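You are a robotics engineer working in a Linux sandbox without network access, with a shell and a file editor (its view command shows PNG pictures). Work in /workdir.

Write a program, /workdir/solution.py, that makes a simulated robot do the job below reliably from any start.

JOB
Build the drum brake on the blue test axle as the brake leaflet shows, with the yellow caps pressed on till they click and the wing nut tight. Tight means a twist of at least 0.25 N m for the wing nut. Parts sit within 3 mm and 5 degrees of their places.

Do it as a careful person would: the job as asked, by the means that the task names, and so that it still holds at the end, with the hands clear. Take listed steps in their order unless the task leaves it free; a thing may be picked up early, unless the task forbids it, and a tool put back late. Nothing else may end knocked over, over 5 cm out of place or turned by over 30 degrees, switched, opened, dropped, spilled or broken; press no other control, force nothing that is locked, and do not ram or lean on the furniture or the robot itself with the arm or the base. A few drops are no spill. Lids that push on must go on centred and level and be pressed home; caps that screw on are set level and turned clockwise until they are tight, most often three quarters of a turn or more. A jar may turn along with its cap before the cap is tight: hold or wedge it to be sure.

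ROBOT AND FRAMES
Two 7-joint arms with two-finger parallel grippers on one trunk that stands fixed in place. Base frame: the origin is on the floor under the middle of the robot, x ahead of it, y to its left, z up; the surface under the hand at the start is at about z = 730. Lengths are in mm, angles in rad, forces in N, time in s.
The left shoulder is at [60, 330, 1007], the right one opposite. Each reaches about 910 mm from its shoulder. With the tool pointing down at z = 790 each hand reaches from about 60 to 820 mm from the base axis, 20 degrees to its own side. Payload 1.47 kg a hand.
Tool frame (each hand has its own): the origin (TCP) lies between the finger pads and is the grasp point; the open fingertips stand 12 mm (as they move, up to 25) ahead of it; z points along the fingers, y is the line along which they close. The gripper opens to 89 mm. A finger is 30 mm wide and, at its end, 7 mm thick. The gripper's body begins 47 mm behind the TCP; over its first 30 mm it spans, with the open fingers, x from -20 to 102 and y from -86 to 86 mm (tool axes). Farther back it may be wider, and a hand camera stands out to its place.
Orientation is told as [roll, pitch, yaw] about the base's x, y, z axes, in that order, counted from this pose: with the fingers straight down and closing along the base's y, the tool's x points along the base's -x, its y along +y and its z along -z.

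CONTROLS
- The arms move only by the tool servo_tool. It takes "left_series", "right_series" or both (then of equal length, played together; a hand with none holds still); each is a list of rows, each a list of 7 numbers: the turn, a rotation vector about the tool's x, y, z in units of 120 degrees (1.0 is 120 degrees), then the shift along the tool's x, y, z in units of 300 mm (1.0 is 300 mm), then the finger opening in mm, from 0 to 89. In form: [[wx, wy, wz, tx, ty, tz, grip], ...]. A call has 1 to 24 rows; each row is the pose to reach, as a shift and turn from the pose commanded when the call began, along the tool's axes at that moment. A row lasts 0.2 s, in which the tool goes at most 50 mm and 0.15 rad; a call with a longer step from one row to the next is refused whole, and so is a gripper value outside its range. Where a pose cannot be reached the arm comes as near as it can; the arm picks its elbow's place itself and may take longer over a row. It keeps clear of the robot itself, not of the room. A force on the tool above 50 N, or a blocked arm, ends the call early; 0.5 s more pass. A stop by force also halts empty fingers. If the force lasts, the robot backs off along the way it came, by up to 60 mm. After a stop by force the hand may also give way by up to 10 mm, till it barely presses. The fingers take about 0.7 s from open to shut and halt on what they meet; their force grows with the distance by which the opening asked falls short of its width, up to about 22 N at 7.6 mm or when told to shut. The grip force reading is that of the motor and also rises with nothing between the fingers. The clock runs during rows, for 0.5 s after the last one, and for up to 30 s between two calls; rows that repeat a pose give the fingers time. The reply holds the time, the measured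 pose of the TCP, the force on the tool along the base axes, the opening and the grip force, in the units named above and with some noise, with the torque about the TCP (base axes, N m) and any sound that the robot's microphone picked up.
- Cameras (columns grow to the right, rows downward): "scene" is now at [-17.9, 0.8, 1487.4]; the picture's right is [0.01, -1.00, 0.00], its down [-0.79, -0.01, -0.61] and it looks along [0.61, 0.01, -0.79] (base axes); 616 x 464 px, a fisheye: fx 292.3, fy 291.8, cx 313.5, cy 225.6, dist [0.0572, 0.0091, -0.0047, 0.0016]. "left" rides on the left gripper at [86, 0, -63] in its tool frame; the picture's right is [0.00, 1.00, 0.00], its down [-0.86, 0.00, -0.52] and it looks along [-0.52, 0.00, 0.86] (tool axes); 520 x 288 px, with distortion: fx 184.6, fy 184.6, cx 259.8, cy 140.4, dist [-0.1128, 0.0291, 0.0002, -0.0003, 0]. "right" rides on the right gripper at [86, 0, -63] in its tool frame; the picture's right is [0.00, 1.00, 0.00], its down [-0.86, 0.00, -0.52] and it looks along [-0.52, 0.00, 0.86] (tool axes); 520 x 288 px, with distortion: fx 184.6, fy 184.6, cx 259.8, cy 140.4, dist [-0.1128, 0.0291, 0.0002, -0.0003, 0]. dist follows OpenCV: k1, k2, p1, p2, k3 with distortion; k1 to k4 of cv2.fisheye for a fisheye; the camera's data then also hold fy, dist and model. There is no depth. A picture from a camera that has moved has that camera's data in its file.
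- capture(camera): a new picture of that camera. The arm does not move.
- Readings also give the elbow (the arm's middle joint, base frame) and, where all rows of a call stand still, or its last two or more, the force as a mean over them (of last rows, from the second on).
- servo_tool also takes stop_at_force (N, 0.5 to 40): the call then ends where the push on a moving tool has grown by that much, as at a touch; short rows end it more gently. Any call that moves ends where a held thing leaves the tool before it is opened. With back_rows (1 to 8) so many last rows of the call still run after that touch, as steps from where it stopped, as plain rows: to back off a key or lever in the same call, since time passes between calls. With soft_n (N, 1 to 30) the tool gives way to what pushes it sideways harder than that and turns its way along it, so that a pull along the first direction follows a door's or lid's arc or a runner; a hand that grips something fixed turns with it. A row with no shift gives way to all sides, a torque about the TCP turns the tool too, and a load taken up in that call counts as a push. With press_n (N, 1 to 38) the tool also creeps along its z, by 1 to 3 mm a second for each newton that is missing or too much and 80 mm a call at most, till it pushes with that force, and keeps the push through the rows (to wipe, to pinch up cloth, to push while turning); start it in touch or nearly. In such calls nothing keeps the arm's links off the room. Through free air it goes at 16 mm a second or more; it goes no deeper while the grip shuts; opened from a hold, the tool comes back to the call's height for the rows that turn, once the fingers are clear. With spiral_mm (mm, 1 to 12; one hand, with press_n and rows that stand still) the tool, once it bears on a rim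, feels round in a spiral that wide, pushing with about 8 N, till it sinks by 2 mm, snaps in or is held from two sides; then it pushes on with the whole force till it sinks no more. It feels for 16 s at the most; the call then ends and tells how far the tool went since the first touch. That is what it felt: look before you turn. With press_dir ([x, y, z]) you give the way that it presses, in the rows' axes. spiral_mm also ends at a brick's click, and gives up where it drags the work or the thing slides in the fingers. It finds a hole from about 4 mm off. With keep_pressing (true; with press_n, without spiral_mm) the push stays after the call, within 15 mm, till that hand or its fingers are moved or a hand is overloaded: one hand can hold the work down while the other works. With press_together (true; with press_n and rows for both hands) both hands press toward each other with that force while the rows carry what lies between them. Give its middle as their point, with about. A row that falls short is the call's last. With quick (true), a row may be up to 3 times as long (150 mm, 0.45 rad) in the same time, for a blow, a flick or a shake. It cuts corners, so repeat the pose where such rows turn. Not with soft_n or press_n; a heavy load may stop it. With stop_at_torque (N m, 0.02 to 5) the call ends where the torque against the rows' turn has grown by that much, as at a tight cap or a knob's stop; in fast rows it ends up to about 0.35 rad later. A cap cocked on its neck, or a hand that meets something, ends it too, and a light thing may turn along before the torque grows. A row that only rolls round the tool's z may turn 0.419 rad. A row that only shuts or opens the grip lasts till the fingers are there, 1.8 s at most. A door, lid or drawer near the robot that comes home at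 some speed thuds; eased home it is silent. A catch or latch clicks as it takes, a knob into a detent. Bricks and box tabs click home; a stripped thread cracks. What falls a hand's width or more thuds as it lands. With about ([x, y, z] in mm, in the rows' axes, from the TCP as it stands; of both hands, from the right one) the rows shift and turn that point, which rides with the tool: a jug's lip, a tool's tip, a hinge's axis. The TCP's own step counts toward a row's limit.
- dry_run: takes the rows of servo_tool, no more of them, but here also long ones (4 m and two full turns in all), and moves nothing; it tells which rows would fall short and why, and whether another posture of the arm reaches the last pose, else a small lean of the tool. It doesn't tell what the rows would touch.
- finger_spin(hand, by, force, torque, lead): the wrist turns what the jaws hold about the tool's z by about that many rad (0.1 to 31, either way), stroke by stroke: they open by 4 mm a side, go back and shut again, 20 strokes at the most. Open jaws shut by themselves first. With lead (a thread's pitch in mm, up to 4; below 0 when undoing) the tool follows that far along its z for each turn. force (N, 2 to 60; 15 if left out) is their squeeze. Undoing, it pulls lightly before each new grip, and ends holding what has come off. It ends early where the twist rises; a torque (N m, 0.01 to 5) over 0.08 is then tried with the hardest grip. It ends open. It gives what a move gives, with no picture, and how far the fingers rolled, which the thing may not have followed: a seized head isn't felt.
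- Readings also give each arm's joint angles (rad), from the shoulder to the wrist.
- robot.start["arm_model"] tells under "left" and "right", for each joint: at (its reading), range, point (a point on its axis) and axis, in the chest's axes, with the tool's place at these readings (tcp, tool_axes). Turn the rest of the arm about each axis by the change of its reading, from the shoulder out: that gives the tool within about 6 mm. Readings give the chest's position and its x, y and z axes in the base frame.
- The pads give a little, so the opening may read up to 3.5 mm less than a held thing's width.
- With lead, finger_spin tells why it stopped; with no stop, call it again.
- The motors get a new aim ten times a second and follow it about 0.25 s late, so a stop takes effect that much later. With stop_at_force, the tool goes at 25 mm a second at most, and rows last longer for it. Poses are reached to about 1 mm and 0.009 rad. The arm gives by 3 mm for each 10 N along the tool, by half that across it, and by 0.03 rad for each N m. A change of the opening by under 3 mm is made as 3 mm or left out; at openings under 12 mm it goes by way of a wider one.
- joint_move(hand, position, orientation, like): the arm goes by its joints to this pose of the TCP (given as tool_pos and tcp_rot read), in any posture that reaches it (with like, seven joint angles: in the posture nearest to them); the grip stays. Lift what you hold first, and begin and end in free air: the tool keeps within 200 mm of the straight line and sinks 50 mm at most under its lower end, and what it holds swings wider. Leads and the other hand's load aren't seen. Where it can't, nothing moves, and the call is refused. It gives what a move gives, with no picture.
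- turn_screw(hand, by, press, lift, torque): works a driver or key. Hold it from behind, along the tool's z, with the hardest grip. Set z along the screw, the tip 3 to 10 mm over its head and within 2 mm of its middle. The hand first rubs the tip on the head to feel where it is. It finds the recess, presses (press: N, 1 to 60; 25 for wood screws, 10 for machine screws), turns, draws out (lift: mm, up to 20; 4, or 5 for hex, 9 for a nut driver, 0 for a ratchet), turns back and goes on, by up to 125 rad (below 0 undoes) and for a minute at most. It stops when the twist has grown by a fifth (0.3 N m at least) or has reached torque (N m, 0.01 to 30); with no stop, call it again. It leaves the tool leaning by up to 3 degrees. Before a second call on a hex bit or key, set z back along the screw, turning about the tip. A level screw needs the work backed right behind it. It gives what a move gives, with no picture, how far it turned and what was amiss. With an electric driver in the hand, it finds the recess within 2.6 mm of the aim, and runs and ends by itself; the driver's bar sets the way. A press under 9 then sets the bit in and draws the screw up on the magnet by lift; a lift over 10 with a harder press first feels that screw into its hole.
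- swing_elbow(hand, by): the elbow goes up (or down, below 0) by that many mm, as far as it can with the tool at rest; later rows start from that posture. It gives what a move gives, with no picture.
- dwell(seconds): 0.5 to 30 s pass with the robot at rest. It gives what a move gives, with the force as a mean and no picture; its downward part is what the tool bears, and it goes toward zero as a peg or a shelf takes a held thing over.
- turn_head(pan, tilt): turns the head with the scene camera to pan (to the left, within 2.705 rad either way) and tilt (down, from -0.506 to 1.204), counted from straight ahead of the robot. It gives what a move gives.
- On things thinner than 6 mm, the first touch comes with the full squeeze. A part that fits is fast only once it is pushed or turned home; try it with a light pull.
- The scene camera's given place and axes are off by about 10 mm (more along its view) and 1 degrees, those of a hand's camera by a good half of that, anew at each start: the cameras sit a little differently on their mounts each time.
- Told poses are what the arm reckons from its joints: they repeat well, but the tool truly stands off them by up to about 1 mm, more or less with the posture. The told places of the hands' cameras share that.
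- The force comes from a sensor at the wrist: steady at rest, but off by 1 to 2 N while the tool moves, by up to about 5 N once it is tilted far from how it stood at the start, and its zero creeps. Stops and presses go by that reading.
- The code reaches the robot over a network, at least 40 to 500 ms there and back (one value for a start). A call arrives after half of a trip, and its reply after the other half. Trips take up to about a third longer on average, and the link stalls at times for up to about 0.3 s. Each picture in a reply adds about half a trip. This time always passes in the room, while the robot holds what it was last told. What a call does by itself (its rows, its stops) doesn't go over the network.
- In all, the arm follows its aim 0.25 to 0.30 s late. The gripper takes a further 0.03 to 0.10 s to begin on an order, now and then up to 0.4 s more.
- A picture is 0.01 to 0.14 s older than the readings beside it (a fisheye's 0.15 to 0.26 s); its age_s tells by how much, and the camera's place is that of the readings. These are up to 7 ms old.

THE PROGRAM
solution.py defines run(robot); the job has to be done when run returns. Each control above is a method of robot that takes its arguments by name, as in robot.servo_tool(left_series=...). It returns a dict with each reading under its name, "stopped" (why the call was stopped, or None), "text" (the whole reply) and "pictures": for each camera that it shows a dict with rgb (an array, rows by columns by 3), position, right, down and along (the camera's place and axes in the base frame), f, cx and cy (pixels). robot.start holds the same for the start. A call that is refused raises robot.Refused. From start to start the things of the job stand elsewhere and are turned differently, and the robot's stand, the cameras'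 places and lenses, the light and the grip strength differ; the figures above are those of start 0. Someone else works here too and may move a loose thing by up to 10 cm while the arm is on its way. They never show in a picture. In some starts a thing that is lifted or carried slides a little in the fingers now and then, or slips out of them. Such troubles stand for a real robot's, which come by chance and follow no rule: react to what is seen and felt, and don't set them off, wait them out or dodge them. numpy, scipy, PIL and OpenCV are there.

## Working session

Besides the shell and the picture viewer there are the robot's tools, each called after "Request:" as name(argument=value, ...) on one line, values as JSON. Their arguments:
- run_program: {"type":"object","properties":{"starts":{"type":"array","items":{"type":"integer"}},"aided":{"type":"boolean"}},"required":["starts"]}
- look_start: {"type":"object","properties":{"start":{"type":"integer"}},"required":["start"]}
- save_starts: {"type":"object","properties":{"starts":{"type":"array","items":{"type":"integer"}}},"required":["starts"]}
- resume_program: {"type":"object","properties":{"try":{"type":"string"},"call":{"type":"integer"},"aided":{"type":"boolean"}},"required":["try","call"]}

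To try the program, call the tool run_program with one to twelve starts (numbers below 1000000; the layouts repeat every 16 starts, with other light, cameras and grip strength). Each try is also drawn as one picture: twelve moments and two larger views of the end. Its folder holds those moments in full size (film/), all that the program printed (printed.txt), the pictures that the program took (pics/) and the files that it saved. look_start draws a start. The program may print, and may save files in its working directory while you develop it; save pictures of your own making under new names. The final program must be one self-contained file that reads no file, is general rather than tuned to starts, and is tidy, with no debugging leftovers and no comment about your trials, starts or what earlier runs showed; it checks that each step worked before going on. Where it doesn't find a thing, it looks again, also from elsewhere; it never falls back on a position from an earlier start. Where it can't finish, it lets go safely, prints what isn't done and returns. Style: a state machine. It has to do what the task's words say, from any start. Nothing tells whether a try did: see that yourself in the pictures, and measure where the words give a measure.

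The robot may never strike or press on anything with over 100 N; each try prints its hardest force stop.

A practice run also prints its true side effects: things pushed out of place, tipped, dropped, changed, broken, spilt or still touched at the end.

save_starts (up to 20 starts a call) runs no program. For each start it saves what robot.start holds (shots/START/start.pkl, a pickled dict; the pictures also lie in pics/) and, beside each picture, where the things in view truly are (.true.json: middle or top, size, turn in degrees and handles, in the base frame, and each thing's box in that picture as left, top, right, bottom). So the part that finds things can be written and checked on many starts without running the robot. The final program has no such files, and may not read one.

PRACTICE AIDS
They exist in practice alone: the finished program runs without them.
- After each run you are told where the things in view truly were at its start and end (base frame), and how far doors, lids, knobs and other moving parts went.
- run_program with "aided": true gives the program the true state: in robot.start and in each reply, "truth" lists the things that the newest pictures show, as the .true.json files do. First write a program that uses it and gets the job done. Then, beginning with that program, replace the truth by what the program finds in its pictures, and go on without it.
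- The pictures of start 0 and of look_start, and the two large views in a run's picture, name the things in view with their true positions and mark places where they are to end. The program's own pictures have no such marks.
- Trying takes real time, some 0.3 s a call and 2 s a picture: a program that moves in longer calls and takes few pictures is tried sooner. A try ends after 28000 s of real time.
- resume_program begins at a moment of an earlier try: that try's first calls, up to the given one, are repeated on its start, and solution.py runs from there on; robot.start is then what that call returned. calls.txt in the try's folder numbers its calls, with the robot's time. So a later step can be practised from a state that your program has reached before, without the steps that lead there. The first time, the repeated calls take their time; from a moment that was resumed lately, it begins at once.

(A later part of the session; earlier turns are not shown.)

View /workdir/runs/002_start1/pics/000_scene.png

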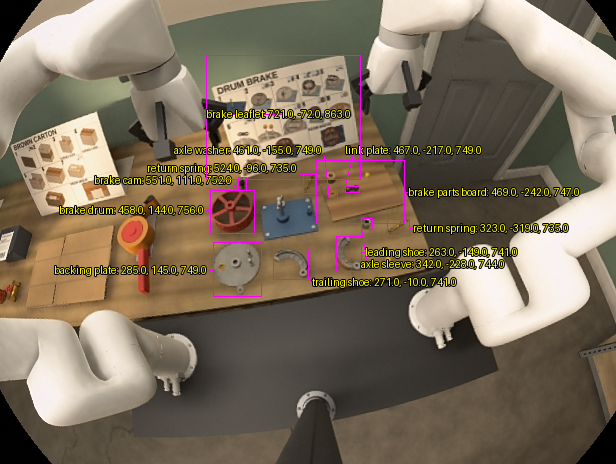

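```bash
cd /workdir; python3 - <<'E'
import pickle, json, cv2, numpy as np
ims=[]
for i in range(16):
    s=pickle.load(open(f'shots/{i}/start.pkl','rb'))
    im=s['pictures']['scene']['rgb'][...,::-1].copy()
    cv2.putText(im,str(i),(20,40),0,1,(0,255,0),2)
    ims.append(im)
    th={}
    for c in ['scene','left','right']:
        for t in json.load(open(f'shots/{i}/pics/000_{c}.true.json'))['things']:
            th[(t['name'],tuple(t['centre']))]=t
    print('---',i, s['left_tool_pos'], s['right_tool_pos'], s['head pan, tilt'], s['chest position'])
    for k,t in sorted(th.items()):
        print('  ',t['name'],t['centre'],t['size'],t['yaw'],t['tilt'],t['foot_top_z'],{a:b for a,b in t.items() if a not in ('name','centre','size','yaw','tilt','foot_top_z','box')})
for k in range(4):
    g=np.vstack([np.hstack(ims[4*k+2*r:4*k+2*r+2]) for r in range(2)])
    cv2.imwrite(f'pics/ov{k}.png',g)
E
```

```text
--- 0 [373.7, 117.0, 1092.2] [389.8, -249.0, 1102.7] [0.009, 0.911] [-0.0, -0.0, 1007.0]
   axle sleeve [590.0, 21.0, 744.0] [22.0, 22.0, 28.0] 95.0 0 [730.0, 758.0] {}
   axle washer [524.0, -91.0, 749.0] [30.0, 30.0, 2.0] -91.0 0 [748.0, 750.0] {}
   backing plate [354.0, 282.0, 749.0] [154.0, 131.0, 38.0] 97.0 0 [730.0, 768.0] {}
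   brake cam [375.0, 116.0, 752.0] [20.0, 20.0, 44.0] 75.0 0 [730.0, 774.0] {}
   brake drum [564.0, 301.0, 756.0] [125.0, 125.0, 52.0] -96.0 0 [730.0, 782.0] {}
   brake parts board [523.0, -179.0, 747.0] [224.0, 176.0, 34.0] -91.0 0 [730.0, 764.0] {}
   leading shoe [314.0, -53.0, 741.0] [52.0, 102.0, 22.0] -180.0 0 [730.0, 752.0] {}
   link plate [523.0, -154.0, 749.0] [43.0, 17.0, 3.0] -91.0 0 [748.0, 751.0] {}
   pin cap [376.0, -319.0, 736.0] [15.0, 15.0, 12.0] 67.0 0 [730.0, 742.0] {}
   pin cap [674.0, -294.0, 736.0] [15.0, 15.0, 12.0] -129.0 0 [730.0, 742.0] {}
   return spring [452.0, -276.0, 745.0] [79.0, 11.0, 10.0] -153.0 0 [740.0, 750.0] {}
   return spring [528.0, 171.0, 735.0] [79.0, 11.0, 10.0] 45.0 0 [730.0, 740.0] {}
   trailing shoe [334.0, -175.0, 741.0] [52.0, 102.0, 22.0] -5.0 0 [730.0, 752.0] {}
   wing nut [596.0, -311.0, 744.0] [50.0, 23.0, 25.0] 92.0 6 [728.0, 759.0] {}
--- 1 [367.1, 136.9, 1109.7] [440.2, -258.7, 1077.4] [-0.19, 1.056] [0.1, -0.1, 1006.9]
   axle sleeve [342.0, -228.0, 744.0] [22.0, 22.0, 28.0] -160.0 0 [730.0, 758.0] {}
   axle washer [461.0, -155.0, 749.0] [30.0, 30.0, 2.0] -85.0 0 [748.0, 750.0] {}
   backing plate [285.0, 145.0, 749.0] [154.0, 131.0, 38.0] -176.0 0 [730.0, 768.0] {}
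   brake cam [551.0, 111.0, 752.0] [20.0, 20.0, 44.0] 50.0 0 [730.0, 774.0] {}
   brake drum [458.0, 144.0, 756.0] [125.0, 125.0, 52.0] 90.0 0 [730.0, 782.0] {}
   brake leaflet [721.0, -72.0, 863.0] [420.0, 193.0, 265.0] -78.0 0 [730.0, 995.0] {}
   brake parts board [469.0, -242.0, 747.0] [224.0, 176.0, 34.0] -85.0 0 [730.0, 764.0] {}
   leading shoe [263.0, -149.0, 741.0] [52.0, 102.0, 22.0] 96.0 0 [730.0, 752.0] {}
   link plate [467.0, -217.0, 749.0] [43.0, 17.0, 3.0] -85.0 0 [748.0, 751.0] {}
   pin cap [228.0, -260.0, 736.0] [15.0, 15.0, 12.0] 130.0 0 [730.0, 742.0] {}
   pin cap [512.0, -280.0, 746.0] [15.0, 15.0, 12.0] -83.0 0 [740.0, 752.0] {}
   return spring [323.0, -319.0, 735.0] [79.0, 11.0, 10.0] 112.0 0 [730.0, 740.0] {}
   return spring [524.0, -96.0, 735.0] [79.0, 11.0, 10.0] -32.0 0 [730.0, 740.0] {}
   trailing shoe [271.0, -10.0, 741.0] [52.0, 102.0, 22.0] 137.0 0 [730.0, 752.0] {}
   wing nut [455.0, 0.0, 750.0] [50.0, 23.0, 25.0] -22.0 0 [738.0, 763.0] {}
--- 2 [387.9, 56.1, 1081.9] [369.7, -277.7, 1102.9] [0.106, 0.967] [0.1, 0.0, 1007.1]
   axle sleeve [406.0, -234.0, 754.0] [22.0, 22.0, 28.0] 132.0 0 [740.0, 768.0] {}
   axle washer [476.0, -151.0, 749.0] [30.0, 30.0, 2.0] -88.0 0 [748.0, 750.0] {}
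   backing plate [279.0, 188.0, 749.0] [154.0, 131.0, 38.0] 80.0 0 [730.0, 768.0] {}
   brake cam [192.0, -69.0, 752.0] [20.0, 20.0, 44.0] -92.0 0 [730.0, 774.0] {}
   brake drum [495.0, 194.0, 756.0] [125.0, 125.0, 52.0] -23.0 0 [730.0, 782.0] {}
   brake leaflet [719.0, -73.0, 863.0] [420.0, 193.0, 265.0] -87.0 0 [730.0, 995.0] {}
   brake parts board [478.0, -239.0, 747.0] [224.0, 176.0, 34.0] -88.0 0 [730.0, 764.0] {}
   leading shoe [271.0, -321.0, 741.0] [52.0, 102.0, 22.0] 145.0 0 [730.0, 752.0] {}
   link plate [478.0, -214.0, 749.0] [43.0, 17.0, 3.0] -88.0 0 [748.0, 751.0] {}
   pin cap [416.0, -380.0, 736.0] [15.0, 15.0, 12.0] -132.0 0 [730.0, 742.0] {}
   pin cap [434.0, -29.0, 744.0] [15.0, 15.0, 12.0] -93.0 0 [738.0, 750.0] {}
   return spring [260.0, -167.0, 735.0] [79.0, 11.0, 10.0] 159.0 0 [730.0, 740.0] {}
   return spring [274.0, -89.0, 735.0] [79.0, 11.0, 10.0] -156.0 0 [730.0, 740.0] {}
   trailing shoe [266.0, 9.0, 741.0] [52.0, 102.0, 22.0] -169.0 0 [730.0, 752.0] {}
   wing nut [360.0, -320.0, 742.0] [50.0, 23.0, 25.0] -123.0 0 [730.0, 755.0] {}
--- 3 [390.2, 248.1, 1084.9] [376.7, -105.8, 1068.0] [0.653, 1.201] [-0.1, -0.2, 1006.9]
   axle sleeve [527.0, 267.0, 744.0] [22.0, 22.0, 28.0] 130.0 0 [730.0, 758.0] {}
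   axle washer [443.0, -47.0, 749.0] [30.0, 30.0, 2.0] -88.0 0 [748.0, 750.0] {}
   backing plate [273.0, 309.0, 749.0] [154.0, 131.0, 38.0] -47.0 0 [730.0, 768.0] {}
   brake cam [243.0, -181.0, 752.0] [20.0, 20.0, 44.0] -53.0 0 [730.0, 774.0] {}
   brake drum [472.0, 375.0, 756.0] [125.0, 125.0, 52.0] -101.0 0 [730.0, 782.0] {}
   brake leaflet [721.0, 154.0, 863.0] [420.0, 193.0, 265.0] -95.0 0 [730.0, 995.0] {}
   brake parts board [446.0, -135.0, 747.0] [224.0, 176.0, 34.0] -88.0 0 [730.0, 764.0] {}
   leading shoe [262.0, -251.0, 741.0] [52.0, 102.0, 22.0] 80.0 0 [730.0, 752.0] {}
   link plate [445.0, -110.0, 749.0] [43.0, 17.0, 3.0] -88.0 0 [748.0, 751.0] {}
   pin cap [388.0, 56.0, 744.0] [15.0, 15.0, 12.0] 17.0 0 [738.0, 750.0] {}
   pin cap [528.0, 79.0, 736.0] [15.0, 15.0, 12.0] 89.0 0 [730.0, 742.0] {}
   red tape gun [393.0, 542.0, 759.0] [307.0, 125.0, 58.0] 5.0 0 [730.0, 788.0] {'handles': [[302.0, 517.0, 759.0]]}
   return spring [466.0, 87.0, 743.0] [79.0, 11.0, 10.0] 155.0 0 [738.0, 748.0] {}
   return spring [558.0, 120.0, 735.0] [79.0, 11.0, 10.0] -89.0 0 [730.0, 740.0] {}
   trailing shoe [235.0, 97.0, 741.0] [52.0, 102.0, 22.0] 3.0 0 [730.0, 752.0] {}
   wing nut [614.0, -141.0, 742.0] [50.0, 23.0, 25.0] 127.0 0 [730.0, 755.0] {}
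--- 4 [440.7, 140.6, 1025.8] [411.4, -213.0, 1068.2] [0.288, 1.201] [-0.1, 0.1, 1006.9]
   axle sleeve [780.0, -295.0, 744.0] [22.0, 22.0, 28.0] 173.0 0 [730.0, 758.0] {}
   axle washer [660.0, -147.0, 749.0] [30.0, 30.0, 2.0] -90.0 0 [748.0, 750.0] {}
   backing plate [447.0, 206.0, 749.0] [154.0, 131.0, 38.0] 129.0 0 [730.0, 768.0] {}
   brake cam [725.0, -264.0, 762.0] [20.0, 20.0, 44.0] 96.0 0 [740.0, 784.0] {}
   brake drum [682.0, 245.0, 756.0] [125.0, 125.0, 52.0] -118.0 0 [730.0, 782.0] {}
   brake parts board [660.0, -235.0, 747.0] [224.0, 176.0, 34.0] -90.0 0 [730.0, 764.0] {}
   leading shoe [440.0, -258.0, 741.0] [52.0, 102.0, 22.0] 1.0 0 [730.0, 752.0] {}
   link plate [660.0, -210.0, 749.0] [43.0, 17.0, 3.0] -90.0 0 [748.0, 751.0] {}
   pin cap [519.0, -250.0, 736.0] [15.0, 15.0, 12.0] 124.0 0 [730.0, 742.0] {}
   pin cap [535.0, -370.0, 736.0] [15.0, 15.0, 12.0] -33.0 0 [730.0, 742.0] {}
   red tape gun [593.0, 442.0, 759.0] [307.0, 125.0, 58.0] 5.0 0 [730.0, 788.0] {'handles': [[502.0, 417.0, 759.0]]}
   return spring [641.0, -286.0, 745.0] [79.0, 11.0, 10.0] -26.0 0 [740.0, 750.0] {}
   return spring [732.0, 74.0, 735.0] [79.0, 11.0, 10.0] -2.0 0 [730.0, 740.0] {}
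   trailing shoe [475.0, -110.0, 741.0] [52.0, 102.0, 22.0] -117.0 0 [730.0, 752.0] {}
   wing nut [866.0, -242.0, 742.0] [50.0, 23.0, 25.0] -71.0 0 [730.0, 755.0] {}
--- 5 [377.4, 103.0, 1097.4] [389.2, -317.5, 1079.8] [0.002, 0.918] [-0.0, 0.0, 1006.9]
   axle sleeve [497.0, 27.0, 744.0] [22.0, 22.0, 28.0] 101.0 0 [730.0, 758.0] {}
   axle washer [515.0, -212.0, 749.0] [30.0, 30.0, 2.0] -92.0 0 [748.0, 750.0] {}
   backing plate [370.0, 152.0, 749.0] [154.0, 131.0, 38.0] 10.0 0 [730.0, 768.0] {}
   brake cam [689.0, -394.0, 752.0] [20.0, 20.0, 44.0] 136.0 0 [730.0, 774.0] {}
   brake drum [541.0, 123.0, 756.0] [125.0, 125.0, 52.0] -91.0 0 [730.0, 782.0] {}
   brake parts board [512.0, -300.0, 747.0] [224.0, 176.0, 34.0] -92.0 0 [730.0, 764.0] {}
   leading shoe [337.0, -366.0, 741.0] [52.0, 102.0, 22.0] 99.0 0 [730.0, 752.0] {}
   link plate [513.0, -275.0, 749.0] [43.0, 17.0, 3.0] -92.0 0 [748.0, 751.0] {}
   pin cap [310.0, -269.0, 736.0] [15.0, 15.0, 12.0] -162.0 0 [730.0, 742.0] {}
   pin cap [613.0, -55.0, 736.0] [15.0, 15.0, 12.0] 118.0 0 [730.0, 742.0] {}
   return spring [301.0, -175.0, 735.0] [79.0, 11.0, 10.0] -87.0 0 [730.0, 740.0] {}
   return spring [478.0, -79.0, 743.0] [79.0, 11.0, 10.0] 9.0 0 [738.0, 748.0] {}
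   trailing shoe [373.0, -113.0, 741.0] [52.0, 102.0, 22.0] 156.0 0 [730.0, 752.0] {}
   wing nut [621.0, -130.0, 742.0] [50.0, 23.0, 25.0] 70.0 0 [730.0, 755.0] {}
--- 6 [372.5, 275.0, 1076.9] [377.2, -108.1, 1105.5] [0.55, 0.829] [0.2, 0.0, 1007.2]
   axle sleeve [505.0, 266.0, 744.0] [22.0, 22.0, 28.0] 35.0 0 [730.0, 758.0] {}
   axle washer [524.0, 12.0, 749.0] [30.0, 30.0, 2.0] -91.0 0 [748.0, 750.0] {}
   backing plate [324.0, 310.0, 749.0] [154.0, 131.0, 38.0] 101.0 0 [730.0, 768.0] {}
   brake cam [487.0, 168.0, 760.0] [20.0, 20.0, 44.0] 99.0 0 [738.0, 782.0] {}
   brake drum [524.0, 368.0, 756.0] [125.0, 125.0, 52.0] -179.0 0 [730.0, 782.0] {}
   brake parts board [522.0, -76.0, 747.0] [224.0, 176.0, 34.0] -91.0 0 [730.0, 764.0] {}
   leading shoe [332.0, -160.0, 741.0] [52.0, 102.0, 22.0] 82.0 0 [730.0, 752.0] {}
   link plate [522.0, -51.0, 749.0] [43.0, 17.0, 3.0] -91.0 0 [748.0, 751.0] {}
   pin cap [455.0, -214.0, 736.0] [15.0, 15.0, 12.0] 4.0 0 [730.0, 742.0] {}
   pin cap [578.0, -95.0, 746.0] [15.0, 15.0, 12.0] -82.0 0 [740.0, 752.0] {}
   return spring [315.0, 58.0, 735.0] [79.0, 11.0, 10.0] -107.0 0 [730.0, 740.0] {}
   return spring [391.0, 107.0, 740.0] [79.0, 11.0, 10.0] 174.0 13 [727.0, 754.0] {}
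   trailing shoe [326.0, -63.0, 741.0] [52.0, 102.0, 22.0] 60.0 0 [730.0, 752.0] {}
   wing nut [473.0, 103.0, 750.0] [50.0, 23.0, 25.0] -99.0 0 [738.0, 763.0] {}
--- 7 [373.5, 118.2, 1110.2] [337.5, -197.8, 1118.8] [-0.318, 0.862] [0.0, -0.1, 1006.9]
   axle sleeve [390.0, -362.0, 744.0] [22.0, 22.0, 28.0] -117.0 0 [730.0, 758.0] {}
   axle washer [560.0, -147.0, 749.0] [30.0, 30.0, 2.0] -90.0 0 [748.0, 750.0] {}
   backing plate [393.0, 234.0, 749.0] [154.0, 131.0, 38.0] 82.0 0 [730.0, 768.0] {}
   brake cam [595.0, -6.0, 752.0] [20.0, 20.0, 44.0] 117.0 0 [730.0, 774.0] {}
   brake drum [603.0, 227.0, 756.0] [125.0, 125.0, 52.0] 64.0 0 [730.0, 782.0] {}
   brake parts board [560.0, -235.0, 747.0] [224.0, 176.0, 34.0] -90.0 0 [730.0, 764.0] {}
   leading shoe [365.0, -276.0, 741.0] [52.0, 102.0, 22.0] -12.0 0 [730.0, 752.0] {}
   link plate [560.0, -210.0, 749.0] [43.0, 17.0, 3.0] -90.0 0 [748.0, 751.0] {}
   pin cap [596.0, -236.0, 746.0] [15.0, 15.0, 12.0] 11.0 0 [740.0, 752.0] {}
   return spring [451.0, -116.0, 735.0] [79.0, 11.0, 10.0] 177.0 45 [727.0, 742.0] {}
   return spring [467.0, -24.0, 743.0] [79.0, 11.0, 10.0] 169.0 0 [738.0, 748.0] {}
   trailing shoe [372.0, 8.0, 741.0] [52.0, 102.0, 22.0] -165.0 0 [730.0, 752.0] {}
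   wing nut [811.0, -285.0, 742.0] [50.0, 23.0, 25.0] -150.0 0 [730.0, 755.0] {}
--- 8 [379.4, 96.1, 1060.9] [433.9, -240.1, 1066.4] [-0.22, 1.072] [-0.1, 0.2, 1007.1]
   axle sleeve [690.0, -373.0, 754.0] [22.0, 22.0, 28.0] 76.0 0 [740.0, 768.0] {}
   axle washer [620.0, -203.0, 749.0] [30.0, 30.0, 2.0] -87.0 0 [748.0, 750.0] {}
   backing plate [460.0, 139.0, 749.0] [154.0, 131.0, 38.0] -145.0 0 [730.0, 768.0] {}
   brake cam [549.0, -266.0, 750.0] [20.0, 20.0, 44.0] -7.0 108 [734.0, 767.0] {}
   brake drum [647.0, 145.0, 756.0] [125.0, 125.0, 52.0] 97.0 0 [730.0, 782.0] {}
   brake parts board [625.0, -291.0, 747.0] [224.0, 176.0, 34.0] -87.0 0 [730.0, 764.0] {}
   leading shoe [440.0, -378.0, 741.0] [52.0, 102.0, 22.0] 142.0 0 [730.0, 752.0] {}
   link plate [624.0, -266.0, 749.0] [43.0, 17.0, 3.0] -87.0 0 [748.0, 751.0] {}
   pin cap [447.0, -103.0, 736.0] [15.0, 15.0, 12.0] 45.0 0 [730.0, 742.0] {}
   pin cap [537.0, -69.0, 744.0] [15.0, 15.0, 12.0] 114.0 0 [738.0, 750.0] {}
   return spring [670.0, -57.0, 735.0] [79.0, 11.0, 10.0] -90.0 0 [730.0, 740.0] {}
   return spring [682.0, -273.0, 745.0] [79.0, 11.0, 10.0] -139.0 0 [740.0, 750.0] {}
   trailing shoe [441.0, -197.0, 741.0] [52.0, 102.0, 22.0] 135.0 0 [730.0, 752.0] {}
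   wing nut [446.0, -42.0, 742.0] [50.0, 23.0, 25.0] 7.0 0 [730.0, 755.0] {}
--- 9 [399.8, 233.3, 1086.5] [449.9, -107.7, 1047.2] [-0.04, 0.909] [-0.0, 0.0, 1007.0]
   axle sleeve [716.0, 113.0, 744.0] [22.0, 22.0, 28.0] -23.0 0 [730.0, 758.0] {}
   axle washer [646.0, -34.0, 749.0] [30.0, 30.0, 2.0] -89.0 0 [748.0, 750.0] {}
   backing plate [517.0, 316.0, 749.0] [154.0, 131.0, 38.0] -93.0 0 [730.0, 768.0] {}
   brake cam [770.0, -172.0, 752.0] [20.0, 20.0, 44.0] -143.0 0 [730.0, 774.0] {}
   brake drum [697.0, 369.0, 756.0] [125.0, 125.0, 52.0] -97.0 0 [730.0, 782.0] {}
   brake parts board [648.0, -122.0, 747.0] [224.0, 176.0, 34.0] -89.0 0 [730.0, 764.0] {}
   leading shoe [481.0, -109.0, 741.0] [52.0, 102.0, 22.0] 69.0 0 [730.0, 752.0] {}
   link plate [648.0, -97.0, 749.0] [43.0, 17.0, 3.0] -89.0 0 [748.0, 751.0] {}
   pin cap [697.0, 39.0, 736.0] [15.0, 15.0, 12.0] -116.0 0 [730.0, 742.0] {}
   pin cap [753.0, 53.0, 736.0] [15.0, 15.0, 12.0] 108.0 0 [730.0, 742.0] {}
   return spring [579.0, 82.0, 743.0] [79.0, 11.0, 10.0] -97.0 0 [738.0, 748.0] {}
   return spring [588.0, -168.0, 745.0] [79.0, 11.0, 10.0] -101.0 0 [740.0, 750.0] {}
   trailing shoe [484.0, 192.0, 741.0] [52.0, 102.0, 22.0] -94.0 0 [730.0, 752.0] {}
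   wing nut [465.0, -20.0, 742.0] [50.0, 23.0, 25.0] 47.0 0 [730.0, 755.0] {}
--- 10 [457.6, 71.3, 1028.5] [416.5, -353.2, 1046.7] [0.368, 0.682] [0.0, -0.0, 1006.9]
   axle sleeve [670.0, -95.0, 741.0] [22.0, 22.0, 28.0] 1.0 90 [726.0, 756.0] {}
   axle washer [610.0, -147.0, 749.0] [30.0, 30.0, 2.0] -90.0 0 [748.0, 750.0] {}
   backing plate [465.0, 197.0, 749.0] [154.0, 131.0, 38.0] 82.0 0 [730.0, 768.0] {}
   brake cam [586.0, 97.0, 740.0] [20.0, 20.0, 44.0] -38.0 79 [724.0, 755.0] {}
   brake drum [641.0, 157.0, 756.0] [125.0, 125.0, 52.0] -178.0 0 [730.0, 782.0] {}
   brake parts board [610.0, -235.0, 747.0] [224.0, 176.0, 34.0] -90.0 0 [730.0, 764.0] {}
   leading shoe [404.0, 27.0, 741.0] [52.0, 102.0, 22.0] -30.0 0 [730.0, 752.0] {}
   link plate [610.0, -210.0, 749.0] [43.0, 17.0, 3.0] -90.0 0 [748.0, 751.0] {}
   pin cap [637.0, -72.0, 736.0] [15.0, 15.0, 12.0] -153.0 0 [730.0, 742.0] {}
   pin cap [708.0, 68.0, 736.0] [15.0, 15.0, 12.0] -101.0 0 [730.0, 742.0] {}
   return spring [409.0, -123.0, 735.0] [79.0, 11.0, 10.0] 142.0 0 [730.0, 740.0] {}
   return spring [491.0, -110.0, 735.0] [79.0, 11.0, 10.0] 122.0 0 [730.0, 740.0] {}
   trailing shoe [407.0, -252.0, 741.0] [52.0, 102.0, 22.0] 178.0 0 [730.0, 752.0] {}
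   wing nut [482.0, -335.0, 742.0] [50.0, 23.0, 25.0] 170.0 0 [730.0, 755.0] {}
--- 11 [385.9, 254.6, 1073.7] [383.2, -80.2, 1122.4] [0.028, 1.014] [0.0, 0.2, 1007.0]
   axle sleeve [441.0, -8.0, 744.0] [22.0, 22.0, 28.0] 94.0 0 [730.0, 758.0] {}
   axle washer [521.0, -66.0, 749.0] [30.0, 30.0, 2.0] -94.0 0 [748.0, 750.0] {}
   backing plate [407.0, 333.0, 749.0] [154.0, 131.0, 38.0] -111.0 0 [730.0, 768.0] {}
   brake cam [650.0, 175.0, 752.0] [20.0, 20.0, 44.0] -176.0 0 [730.0, 774.0] {}
   brake drum [620.0, 281.0, 756.0] [125.0, 125.0, 52.0] 3.0 0 [730.0, 782.0] {}
   brake parts board [514.0, -153.0, 747.0] [224.0, 176.0, 34.0] -94.0 0 [730.0, 764.0] {}
   leading shoe [318.0, -231.0, 741.0] [52.0, 102.0, 22.0] 170.0 0 [730.0, 752.0] {}
   link plate [516.0, -128.0, 749.0] [43.0, 17.0, 3.0] -94.0 0 [748.0, 751.0] {}
   pin cap [383.0, -255.0, 736.0] [15.0, 15.0, 12.0] 142.0 0 [730.0, 742.0] {}
   pin cap [590.0, -241.0, 746.0] [15.0, 15.0, 12.0] -157.0 0 [740.0, 752.0] {}
   red tape gun [494.0, 542.0, 759.0] [307.0, 125.0, 58.0] 5.0 0 [730.0, 788.0] {'handles': [[402.0, 517.0, 759.0]]}
   return spring [374.0, 26.0, 735.0] [79.0, 11.0, 10.0] 44.0 0 [730.0, 740.0] {}
   return spring [557.0, 108.0, 743.0] [79.0, 11.0, 10.0] -141.0 0 [738.0, 748.0] {}
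   trailing shoe [398.0, 148.0, 741.0] [52.0, 102.0, 22.0] -30.0 0 [730.0, 752.0] {}
   wing nut [343.0, -110.0, 742.0] [50.0, 23.0, 25.0] 157.0 0 [730.0, 755.0] {}
--- 12 [438.3, 148.1, 1057.6] [439.1, -227.4, 1063.4] [0.318, 1.115] [-0.0, -0.0, 1007.0]
   axle sleeve [397.0, 17.0, 744.0] [22.0, 22.0, 28.0] -64.0 0 [730.0, 758.0] {}
   axle washer [624.0, -134.0, 749.0] [30.0, 30.0, 2.0] -85.0 0 [748.0, 750.0] {}
   backing plate [433.0, 225.0, 749.0] [154.0, 131.0, 38.0] -107.0 0 [730.0, 768.0] {}
   brake cam [721.0, 27.0, 752.0] [20.0, 20.0, 44.0] 93.0 0 [730.0, 774.0] {}
   brake drum [609.0, 170.0, 756.0] [125.0, 125.0, 52.0] 86.0 0 [730.0, 782.0] {}
   brake parts board [632.0, -221.0, 747.0] [224.0, 176.0, 34.0] -85.0 0 [730.0, 764.0] {}
   leading shoe [452.0, -343.0, 741.0] [52.0, 102.0, 22.0] -131.0 0 [730.0, 752.0] {}
   link plate [630.0, -196.0, 749.0] [43.0, 17.0, 3.0] -85.0 0 [748.0, 751.0] {}
   pin cap [563.0, -374.0, 736.0] [15.0, 15.0, 12.0] 45.0 0 [730.0, 742.0] {}
   pin cap [666.0, -24.0, 736.0] [15.0, 15.0, 12.0] 115.0 0 [730.0, 742.0] {}
   red tape gun [543.0, 442.0, 759.0] [307.0, 125.0, 58.0] 5.0 0 [730.0, 788.0] {'handles': [[452.0, 417.0, 759.0]]}
   return spring [429.0, -67.0, 735.0] [79.0, 11.0, 10.0] -130.0 0 [730.0, 740.0] {}
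   return spring [549.0, -196.0, 745.0] [79.0, 11.0, 10.0] 102.0 0 [740.0, 750.0] {}
   trailing shoe [471.0, -204.0, 741.0] [52.0, 102.0, 22.0] 29.0 0 [730.0, 752.0] {}
   wing nut [573.0, -47.0, 750.0] [50.0, 23.0, 25.0] -57.0 0 [738.0, 763.0] {}
--- 13 [383.8, 74.4, 1098.5] [349.5, -176.6, 1101.6] [-0.29, 1.038] [0.0, 0.1, 1007.0]
   axle sleeve [422.0, -359.0, 744.0] [22.0, 22.0, 28.0] 63.0 0 [730.0, 758.0] {}
   axle washer [510.0, -147.0, 749.0] [30.0, 30.0, 2.0] -90.0 0 [748.0, 750.0] {}
   backing plate [364.0, 216.0, 749.0] [154.0, 131.0, 38.0] 51.0 0 [730.0, 768.0] {}
   brake cam [482.0, -289.0, 762.0] [20.0, 20.0, 44.0] -92.0 0 [740.0, 784.0] {}
   brake drum [562.0, 149.0, 756.0] [125.0, 125.0, 52.0] 95.0 0 [730.0, 782.0] {}
   brake parts board [510.0, -235.0, 747.0] [224.0, 176.0, 34.0] -90.0 0 [730.0, 764.0] {}
   leading shoe [345.0, -290.0, 741.0] [52.0, 102.0, 22.0] 80.0 0 [730.0, 752.0] {}
   link plate [510.0, -210.0, 749.0] [43.0, 17.0, 3.0] -90.0 0 [748.0, 751.0] {}
   pin cap [464.0, -50.0, 744.0] [15.0, 15.0, 12.0] 112.0 0 [738.0, 750.0] {}
   pin cap [472.0, -242.0, 746.0] [15.0, 15.0, 12.0] 2.0 0 [740.0, 752.0] {}
   return spring [583.0, -311.0, 745.0] [79.0, 11.0, 10.0] 49.0 0 [740.0, 750.0] {}
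   return spring [609.0, -226.0, 740.0] [79.0, 11.0, 10.0] 119.0 24 [726.0, 755.0] {}
   trailing shoe [315.0, -18.0, 741.0] [52.0, 102.0, 22.0] -26.0 0 [730.0, 752.0] {}
   wing nut [335.0, -159.0, 742.0] [50.0, 23.0, 25.0] -100.0 0 [730.0, 755.0] {}
--- 14 [423.7, 185.9, 1041.7] [358.8, -157.3, 1121.0] [0.295, 0.944] [0.0, 0.0, 1007.0]
   axle sleeve [617.0, -50.0, 744.0] [22.0, 22.0, 28.0] 164.0 0 [730.0, 758.0] {}
   axle washer [510.0, -47.0, 749.0] [30.0, 30.0, 2.0] -90.0 0 [748.0, 750.0] {}
   backing plate [351.0, 277.0, 749.0] [154.0, 131.0, 38.0] -11.0 0 [730.0, 768.0] {}
   brake cam [319.0, 106.0, 752.0] [20.0, 20.0, 44.0] 113.0 0 [730.0, 774.0] {}
   brake drum [543.0, 316.0, 756.0] [125.0, 125.0, 52.0] 62.0 0 [730.0, 782.0] {}
   brake leaflet [788.0, 84.0, 863.0] [420.0, 193.0, 265.0] -102.0 0 [730.0, 995.0] {}
   brake parts board [510.0, -135.0, 747.0] [224.0, 176.0, 34.0] -90.0 0 [730.0, 764.0] {}
   leading shoe [315.0, -201.0, 741.0] [52.0, 102.0, 22.0] 7.0 0 [730.0, 752.0] {}
   link plate [510.0, -110.0, 749.0] [43.0, 17.0, 3.0] -90.0 0 [748.0, 751.0] {}
   pin cap [336.0, 65.0, 736.0] [15.0, 15.0, 12.0] 116.0 0 [730.0, 742.0] {}
   pin cap [385.0, -48.0, 736.0] [15.0, 15.0, 12.0] -124.0 0 [730.0, 742.0] {}
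   return spring [470.0, -272.0, 735.0] [79.0, 11.0, 10.0] 16.0 180 [730.0, 740.0] {}
   return spring [512.0, 96.0, 743.0] [79.0, 11.0, 10.0] 102.0 0 [738.0, 748.0] {}
   trailing shoe [333.0, -18.0, 741.0] [52.0, 102.0, 22.0] -180.0 0 [730.0, 752.0] {}
   wing nut [570.0, -242.0, 752.0] [50.0, 23.0, 25.0] -141.0 0 [740.0, 765.0] {}
--- 15 [385.5, 70.4, 1098.1] [427.3, -297.4, 1022.6] [0.045, 0.927] [-0.2, 0.1, 1007.0]
   axle sleeve [529.0, -18.0, 752.0] [22.0, 22.0, 28.0] 135.0 0 [738.0, 766.0] {}
   axle washer [560.0, -197.0, 749.0] [30.0, 30.0, 2.0] -90.0 0 [748.0, 750.0] {}
   backing plate [386.0, 223.0, 749.0] [154.0, 131.0, 38.0] -170.0 0 [730.0, 768.0] {}
   brake cam [442.0, -56.0, 752.0] [20.0, 20.0, 44.0] -51.0 0 [730.0, 774.0] {}
   brake drum [591.0, 208.0, 756.0] [125.0, 125.0, 52.0] -8.0 0 [730.0, 782.0] {}
   brake parts board [560.0, -285.0, 747.0] [224.0, 176.0, 34.0] -90.0 0 [730.0, 764.0] {}
   leading shoe [353.0, -286.0, 741.0] [52.0, 102.0, 22.0] 16.0 0 [730.0, 752.0] {}
   link plate [560.0, -260.0, 749.0] [43.0, 17.0, 3.0] -90.0 0 [748.0, 751.0] {}
   pin cap [389.0, -89.0, 736.0] [15.0, 15.0, 12.0] 116.0 0 [730.0, 742.0] {}
   pin cap [654.0, -94.0, 736.0] [15.0, 15.0, 12.0] -31.0 0 [730.0, 742.0] {}
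   return spring [398.0, -404.0, 735.0] [79.0, 11.0, 10.0] -178.0 0 [730.0, 740.0] {}
   return spring [575.0, -97.0, 741.0] [79.0, 11.0, 10.0] -178.0 15 [726.0, 756.0] {}
   trailing shoe [373.0, 28.0, 741.0] [52.0, 102.0, 22.0] -113.0 0 [730.0, 752.0] {}
   wing nut [408.0, -161.0, 742.0] [50.0, 23.0, 25.0] 3.0 0 [730.0, 755.0] {}
```

View /workdir/pics/ov0.png

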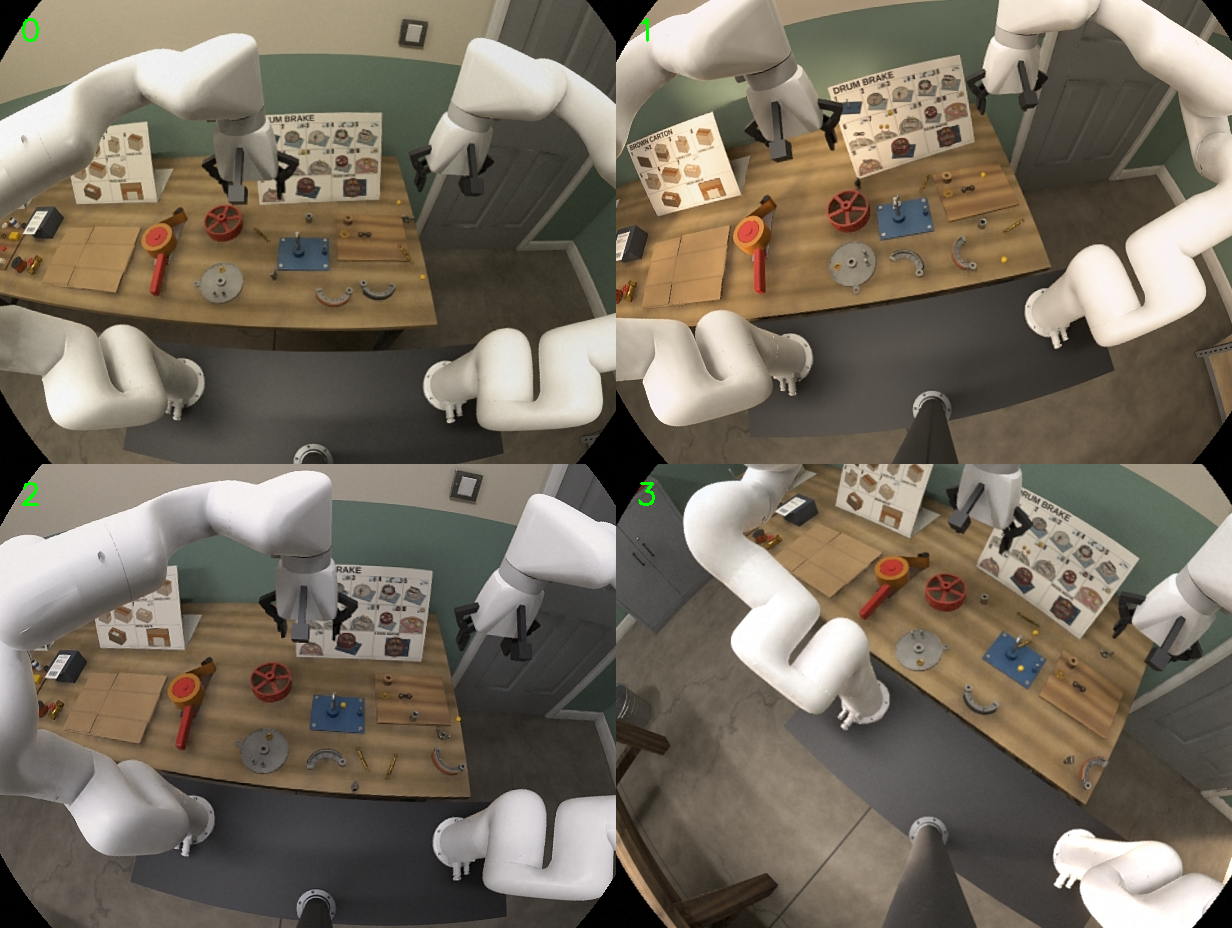

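```bash
mkdir -p /workdir/dev && cd /workdir/dev && cat > base.py <<'E'
import numpy as np, cv2, pickle, json
from scipy.spatial.transform import Rotation as Rot
R0=np.diag([-1.,1,-1])
CAM_P=np.array([86.,0,-63]); 
_a=np.array([-0.5177,0,0.8556]); _d=np.array([-0.8556,0,-0.5177]); _r=np.array([0,1.,0])
CAM_R=np.stack([_r,_d,_a],1)
def rpy2R(r): return Rot.from_euler('xyz',r).as_matrix()@R0
def R2rpy(R): return Rot.from_matrix(R@R0.T).as_euler('xyz')
def down(yaw,pitch=0,roll=0): return Rot.from_euler('xyz',[roll,pitch,yaw]).as_matrix()@R0
class Arm:
    def __init__(s,robot,name):
        s.r=robot; s.n=name; s.last=robot.start
        s.p=np.array(robot.start[name+'_tool_pos'],float); s.R=rpy2R(robot.start[name+'_tcp_rot']); s.g=min(89,robot.start[name+'_gripper_width'])
    def meas(s): return np.array(s.last[s.n+'_tool_pos'],float), rpy2R(s.last[s.n+'_tcp_rot'])
    def rows(s,poses,**kw):
        rows=[]
        for p,R,g in poses:
            w=Rot.from_matrix(s.R.T@R).as_rotvec()/np.radians(120); t=s.R.T@(p-s.p)/300
            rows.append([*map(float,w),*map(float,t),float(g)])
        s.last=s.r.servo_tool(**{s.n+'_series':rows},**kw)
        s.p,s.R,s.g=poses[-1]
        pm,Rm=s.meas()
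        if s.last['stopped'] or np.linalg.norm(pm-s.p)>5:
            print('!!',s.n,s.last['stopped'],pm,s.p)
            s.p,s.R=pm,Rm
        return s.last
    def go(s,p=None,R=None,g=None,step=45,hold=0,**kw):
        p=s.p if p is None else np.array(p,float); R=s.R if R is None else R; g=s.g if g is None else g
        w=Rot.from_matrix(s.R.T@R).as_rotvec()
        n=int(max(1,np.ceil(np.linalg.norm(p-s.p)/step),np.ceil(np.linalg.norm(w)/0.14)))
        poses=[(s.p+(p-s.p)*k/n,s.R@Rot.from_rotvec(w*k/n).as_matrix(),g) for k in range(1,n+1)]
        poses+= [poses[-1]]*hold
        for i in range(0,len(poses),24):
            r=s.rows(poses[i:i+24],**kw)
            if r['stopped']: break
        return r
    def cam(s,target,R,dist):
        Rc=R@CAM_R
        return s.go(np.array(target)-Rc[:,2]*dist-R@CAM_P,R,hold=2)
    def snap(s):
        r=s.r.capture(camera=s.n); s.last=r
        return r['pictures'][s.n]
E
cat > ex1.py <<'E'
def run(robot):
    L=Arm(robot,'left'); R=Arm(robot,'right')
    print(robot.start.keys())
    r=L.go([300,350,1100]); print(r['text']); print(r.keys(), r['pictures'].keys())
    # leaflet of layout 2
    yaw=np.radians(3); t=np.radians(28)
    u=np.array([-np.sin(yaw),np.cos(yaw),0]); f=np.array([np.cos(yaw),np.sin(yaw),0])
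    up=f*np.sin(t)+np.array([0,0,np.cos(t)])
    foot=np.array([719,-73,730.])-f*96
    Rr=down(yaw,np.radians(-35))
    R.go([420,-150,1050],Rr)
    R.cam(foot+up*160,Rr,300); r=robot.capture(camera='right'); print(r['text'])
    for h in [230,150,80]:
        for y in [-140,-50,50,140]:
            R.cam(foot+up*h+u*y,Rr,165); R.snap()
E
cat base.py ex1.py > ../solution.py
```

```text
(no output)
```

Request:
run_program(starts=[2], aided=true)

```text
start 2: the program ran to its end; ended at 30 s after 28 calls; force stops 0; side effects: none; picture: runs/003_start2/film.png
truly, at the start (base frame, mm): backing plate middle [279.0, 188.0, 749.0], turned 80.0 degrees; brake cam middle [192.0, -69.0, 752.0], turned -92.0 degrees; leading shoe middle [271.0, -321.0, 741.0], turned 145.0 degrees; trailing shoe middle [266.0, 9.0, 741.0], turned -169.0 degrees; return spring middle [260.0, -167.0, 735.0], turned 159.0 degrees; return spring middle [274.0, -89.0, 735.0], turned -156.0 degrees; link plate middle [478.0, -214.0, 749.0], turned -88.0 degrees; axle sleeve middle [406.0, -234.0, 754.0], turned 132.0 degrees; brake drum middle [495.0, 194.0, 756.0], turned -23.0 degrees; axle washer middle [476.0, -151.0, 749.0], turned -88.0 degrees; pin cap middle [416.0, -380.0, 736.0], turned -132.0 degrees; pin cap middle [434.0, -29.0, 744.0], turned -93.0 degrees; wing nut middle [360.0, -320.0, 742.0], turned -123.0 degrees; brake parts board middle [478.0, -239.0, 747.0], turned -88.0 degrees; brake leaflet middle [719.0, -73.0, 863.0], turned -87.0 degrees
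truly, at the end (base frame, mm): backing plate middle [279.0, 188.0, 749.0], turned 80.0 degrees; brake cam middle [192.0, -69.0, 752.0], turned -92.0 degrees; leading shoe middle [271.0, -321.0, 741.0], turned 145.0 degrees; trailing shoe middle [266.0, 9.0, 741.0], turned -169.0 degrees; return spring middle [260.0, -167.0, 735.0], turned 159.0 degrees; return spring middle [274.0, -89.0, 735.0], turned -156.0 degrees; link plate middle [478.0, -214.0, 749.0], turned -88.0 degrees; axle sleeve middle [406.0, -234.0, 754.0], turned 132.0 degrees; brake drum middle [495.0, 194.0, 756.0], turned -23.0 degrees; axle washer middle [476.0, -151.0, 749.0], turned -88.0 degrees; pin cap middle [416.0, -380.0, 736.0], turned -132.0 degrees; pin cap middle [434.0, -29.0, 744.0], turned -93.0 degrees; wing nut middle [360.0, -320.0, 742.0], turned -123.0 degrees; brake leaflet middle [719.0, -73.0, 863.0], turned -87.0 degrees; brake parts board middle [478.0, -239.0, 747.0], turned -88.0 degrees; red tape gun middle [393.0, 442.0, 759.0], turned 5.0 degrees
truly, parts that move: light switch rocker turns from -7 (shut) to 7 (open) degrees: 7 at the start, 7 to 7 on the way, 7 at the end
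dict_keys(['stopped', 'text', 't', 'left_tool_pos', 'left_tcp_rot', 'left_wrist_force', 'left_ft_torque', 'left_gripper_width', 'left_finger_force', 'left_joint angles', 'left_elbow', 'right_tool_pos', 'right_tcp_rot', 'right_wrist_force', 'right_ft_torque', 'right_gripper_width', 'right_finger_force', 'right_joint angles', 'right_elbow', 'chest position', 'chest axes', 'head pan, tilt', 'truth', 'pictures', 'arm_model'])
t: 2.0
left_tool_pos: [299.3, 350.5, 1099.9]
left_tcp_rot: [-0.005, -0.002, 0.0]
left_wrist_force: [0.2, 0.1, -0.5]
left_ft_torque: [-0.01, 0.03, 0.01]
left_gripper_width: 88.7
left_finger_force: 0.0
left_joint angles: [0.55, -0.885, -0.351, 2.299, -0.267, 1.689, -2.852]
left_elbow: [-97.0, 447.9, 1231.2]
right_tool_pos: [369.8, -278.1, 1102.7]
right_tcp_rot: [0.004, 0.0, 0.002]
right_wrist_force: [0.0, -0.2, -0.2]
right_ft_torque: [0.02, 0.0, 0.0]
right_gripper_width: 88.7
right_finger_force: 0.0
right_joint angles: [1.29, -0.824, -0.681, 2.119, -0.482, 1.702, -2.424]
right_elbow: [40.1, -519.1, 1236.2]
left joints allow a turn about the tool's z of: [1.571, -6.283]
chest position: [0.1, -0.1, 1007.1]
chest axes: [[1.0, 0.0001, -0.0001], [-0.0001, 1.0, 0.0001], [0.0001, -0.0001, 1.0]]
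head pan, tilt: [0.106, 0.967]
dict_keys(['stopped', 'text', 't', 'left_tool_pos', 'left_tcp_rot', 'left_wrist_force', 'left_ft_torque', 'left_gripper_width', 'left_finger_force', 'left_joint angles', 'left_elbow', 'right_tool_pos', 'right_tcp_rot', 'right_wrist_force', 'right_ft_torque', 'right_gripper_width', 'right_finger_force', 'right_joint angles', 'right_elbow', "left joints allow a turn about the tool's z of", 'chest position', 'chest axes', 'head pan, tilt', 'truth', 'pictures']) dict_keys([])
taken
```

```bash
cd /workdir; ls runs/003_start2 runs/003_start2/pics; cat runs/003_start2/calls.txt | head -20; cat > dev/mont.py <<'E'
import sys, cv2, numpy as np
out=sys.argv[1]; cols=int(sys.argv[2]); sc=float(sys.argv[3]); fs=sys.argv[4:]
ims=[]
for f in fs:
    im=cv2.imread(f); im=cv2.resize(im,None,fx=sc,fy=sc,interpolation=cv2.INTER_CUBIC if sc>1 else cv2.INTER_AREA)
    cv2.putText(im,f.split('/')[-1][:-4],(4,14),0,0.45,(0,255,0),1)
    ims.append(im)
H=max(i.shape[0] for i in ims); W=max(i.shape[1] for i in ims)
rows=(len(ims)+cols-1)//cols
g=np.zeros((rows*H,cols*W,3),np.uint8)
for k,i in enumerate(ims): g[k//cols*H:k//cols*H+i.shape[0],k%cols*W:k%cols*W+i.shape[1]]=i
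cv2.imwrite(out,g)
E
python3 dev/mont.py pics/m.png 3 1 $(ls runs/003_start2/pics/*right.png | tail -13)
```

```text
runs/003_start2:
calls.txt
film
film.png
pics
printed.txt
solution.py

runs/003_start2/pics:
000_left.json
000_left.png
000_right.json
000_right.png
000_scene.json
000_scene.png
005_right.json
005_right.png
007_right.json
007_right.png
009_right.json
009_right.png
012_right.json
012_right.png
014_right.json
014_right.png
016_right.json
016_right.png
019_right.json
019_right.png
021_right.json
021_right.png
023_right.json
023_right.png
026_right.json
026_right.png
028_right.json
028_right.png
030_right.json
030_right.png
033_right.json
033_right.png
1 2.0 s servo_tool
2 3.7 s servo_tool
3 5.6 s servo_tool
4 5.8 s capture
5 8.0 s servo_tool
6 8.1 s capture
7 9.7 s servo_tool
8 9.8 s capture
9 11.6 s servo_tool
10 11.8 s capture
11 13.4 s servo_tool
12 13.5 s capture
13 16.1 s servo_tool
14 16.3 s capture
15 17.8 s servo_tool
16 18.0 s capture
17 19.8 s servo_tool
18 19.9 s capture
19 21.5 s servo_tool
20 21.7 s capture
```

View /workdir/pics/m.png

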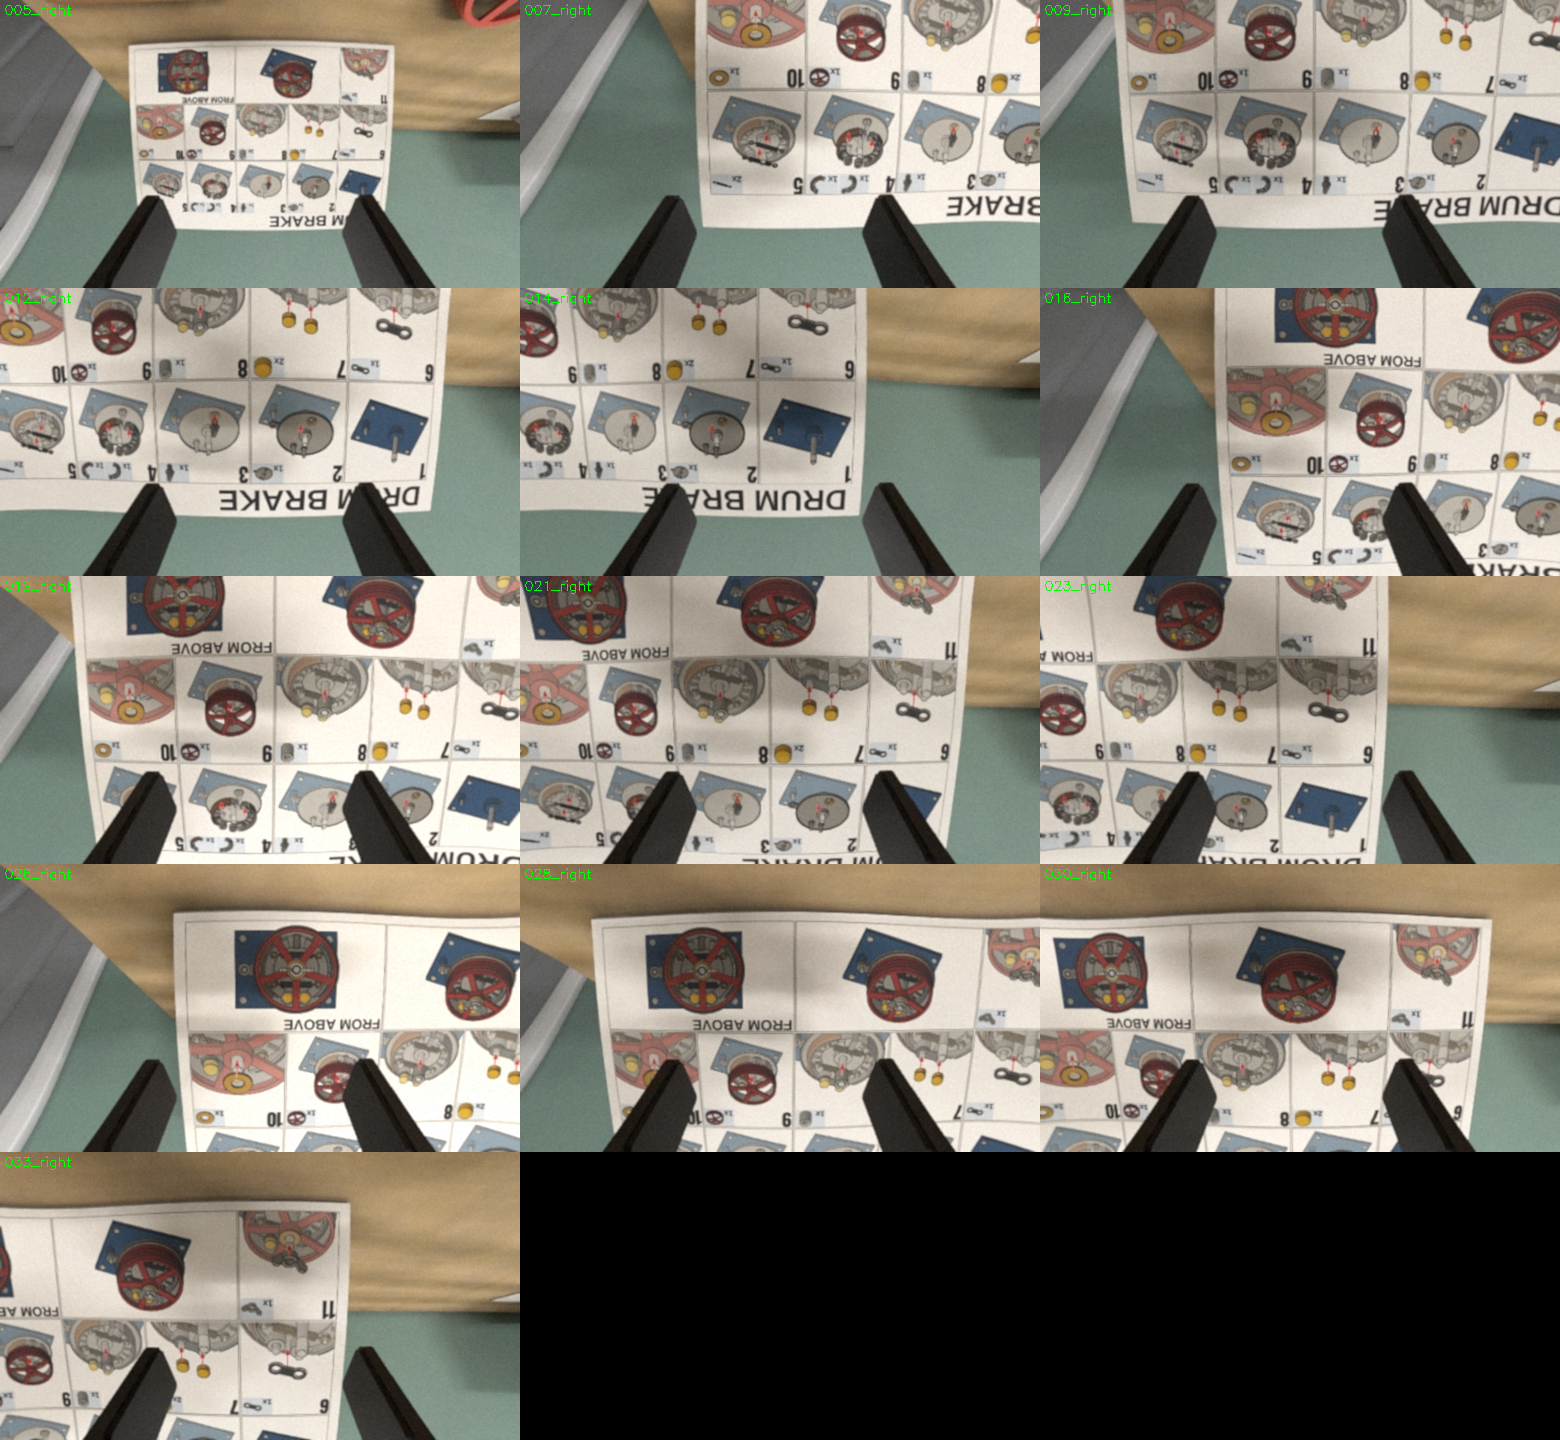

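```bash
cd /workdir; python3 - <<'E'
import cv2, numpy as np
def c(f,x0,y0,x1,y1,s):
    im=cv2.imread(f'runs/003_start2/pics/{f}_right.png')[y0:y1,x0:x1][::-1,::-1]
    return cv2.resize(im,None,fx=s,fy=s,interpolation=cv2.INTER_LANCZOS4)
a=c('009',80,0,450,200,4); b=c('012',60,0,430,200,4)
cv2.imwrite('pics/m.png',np.vstack([b,a]))
E
```

```text
(no output)
```

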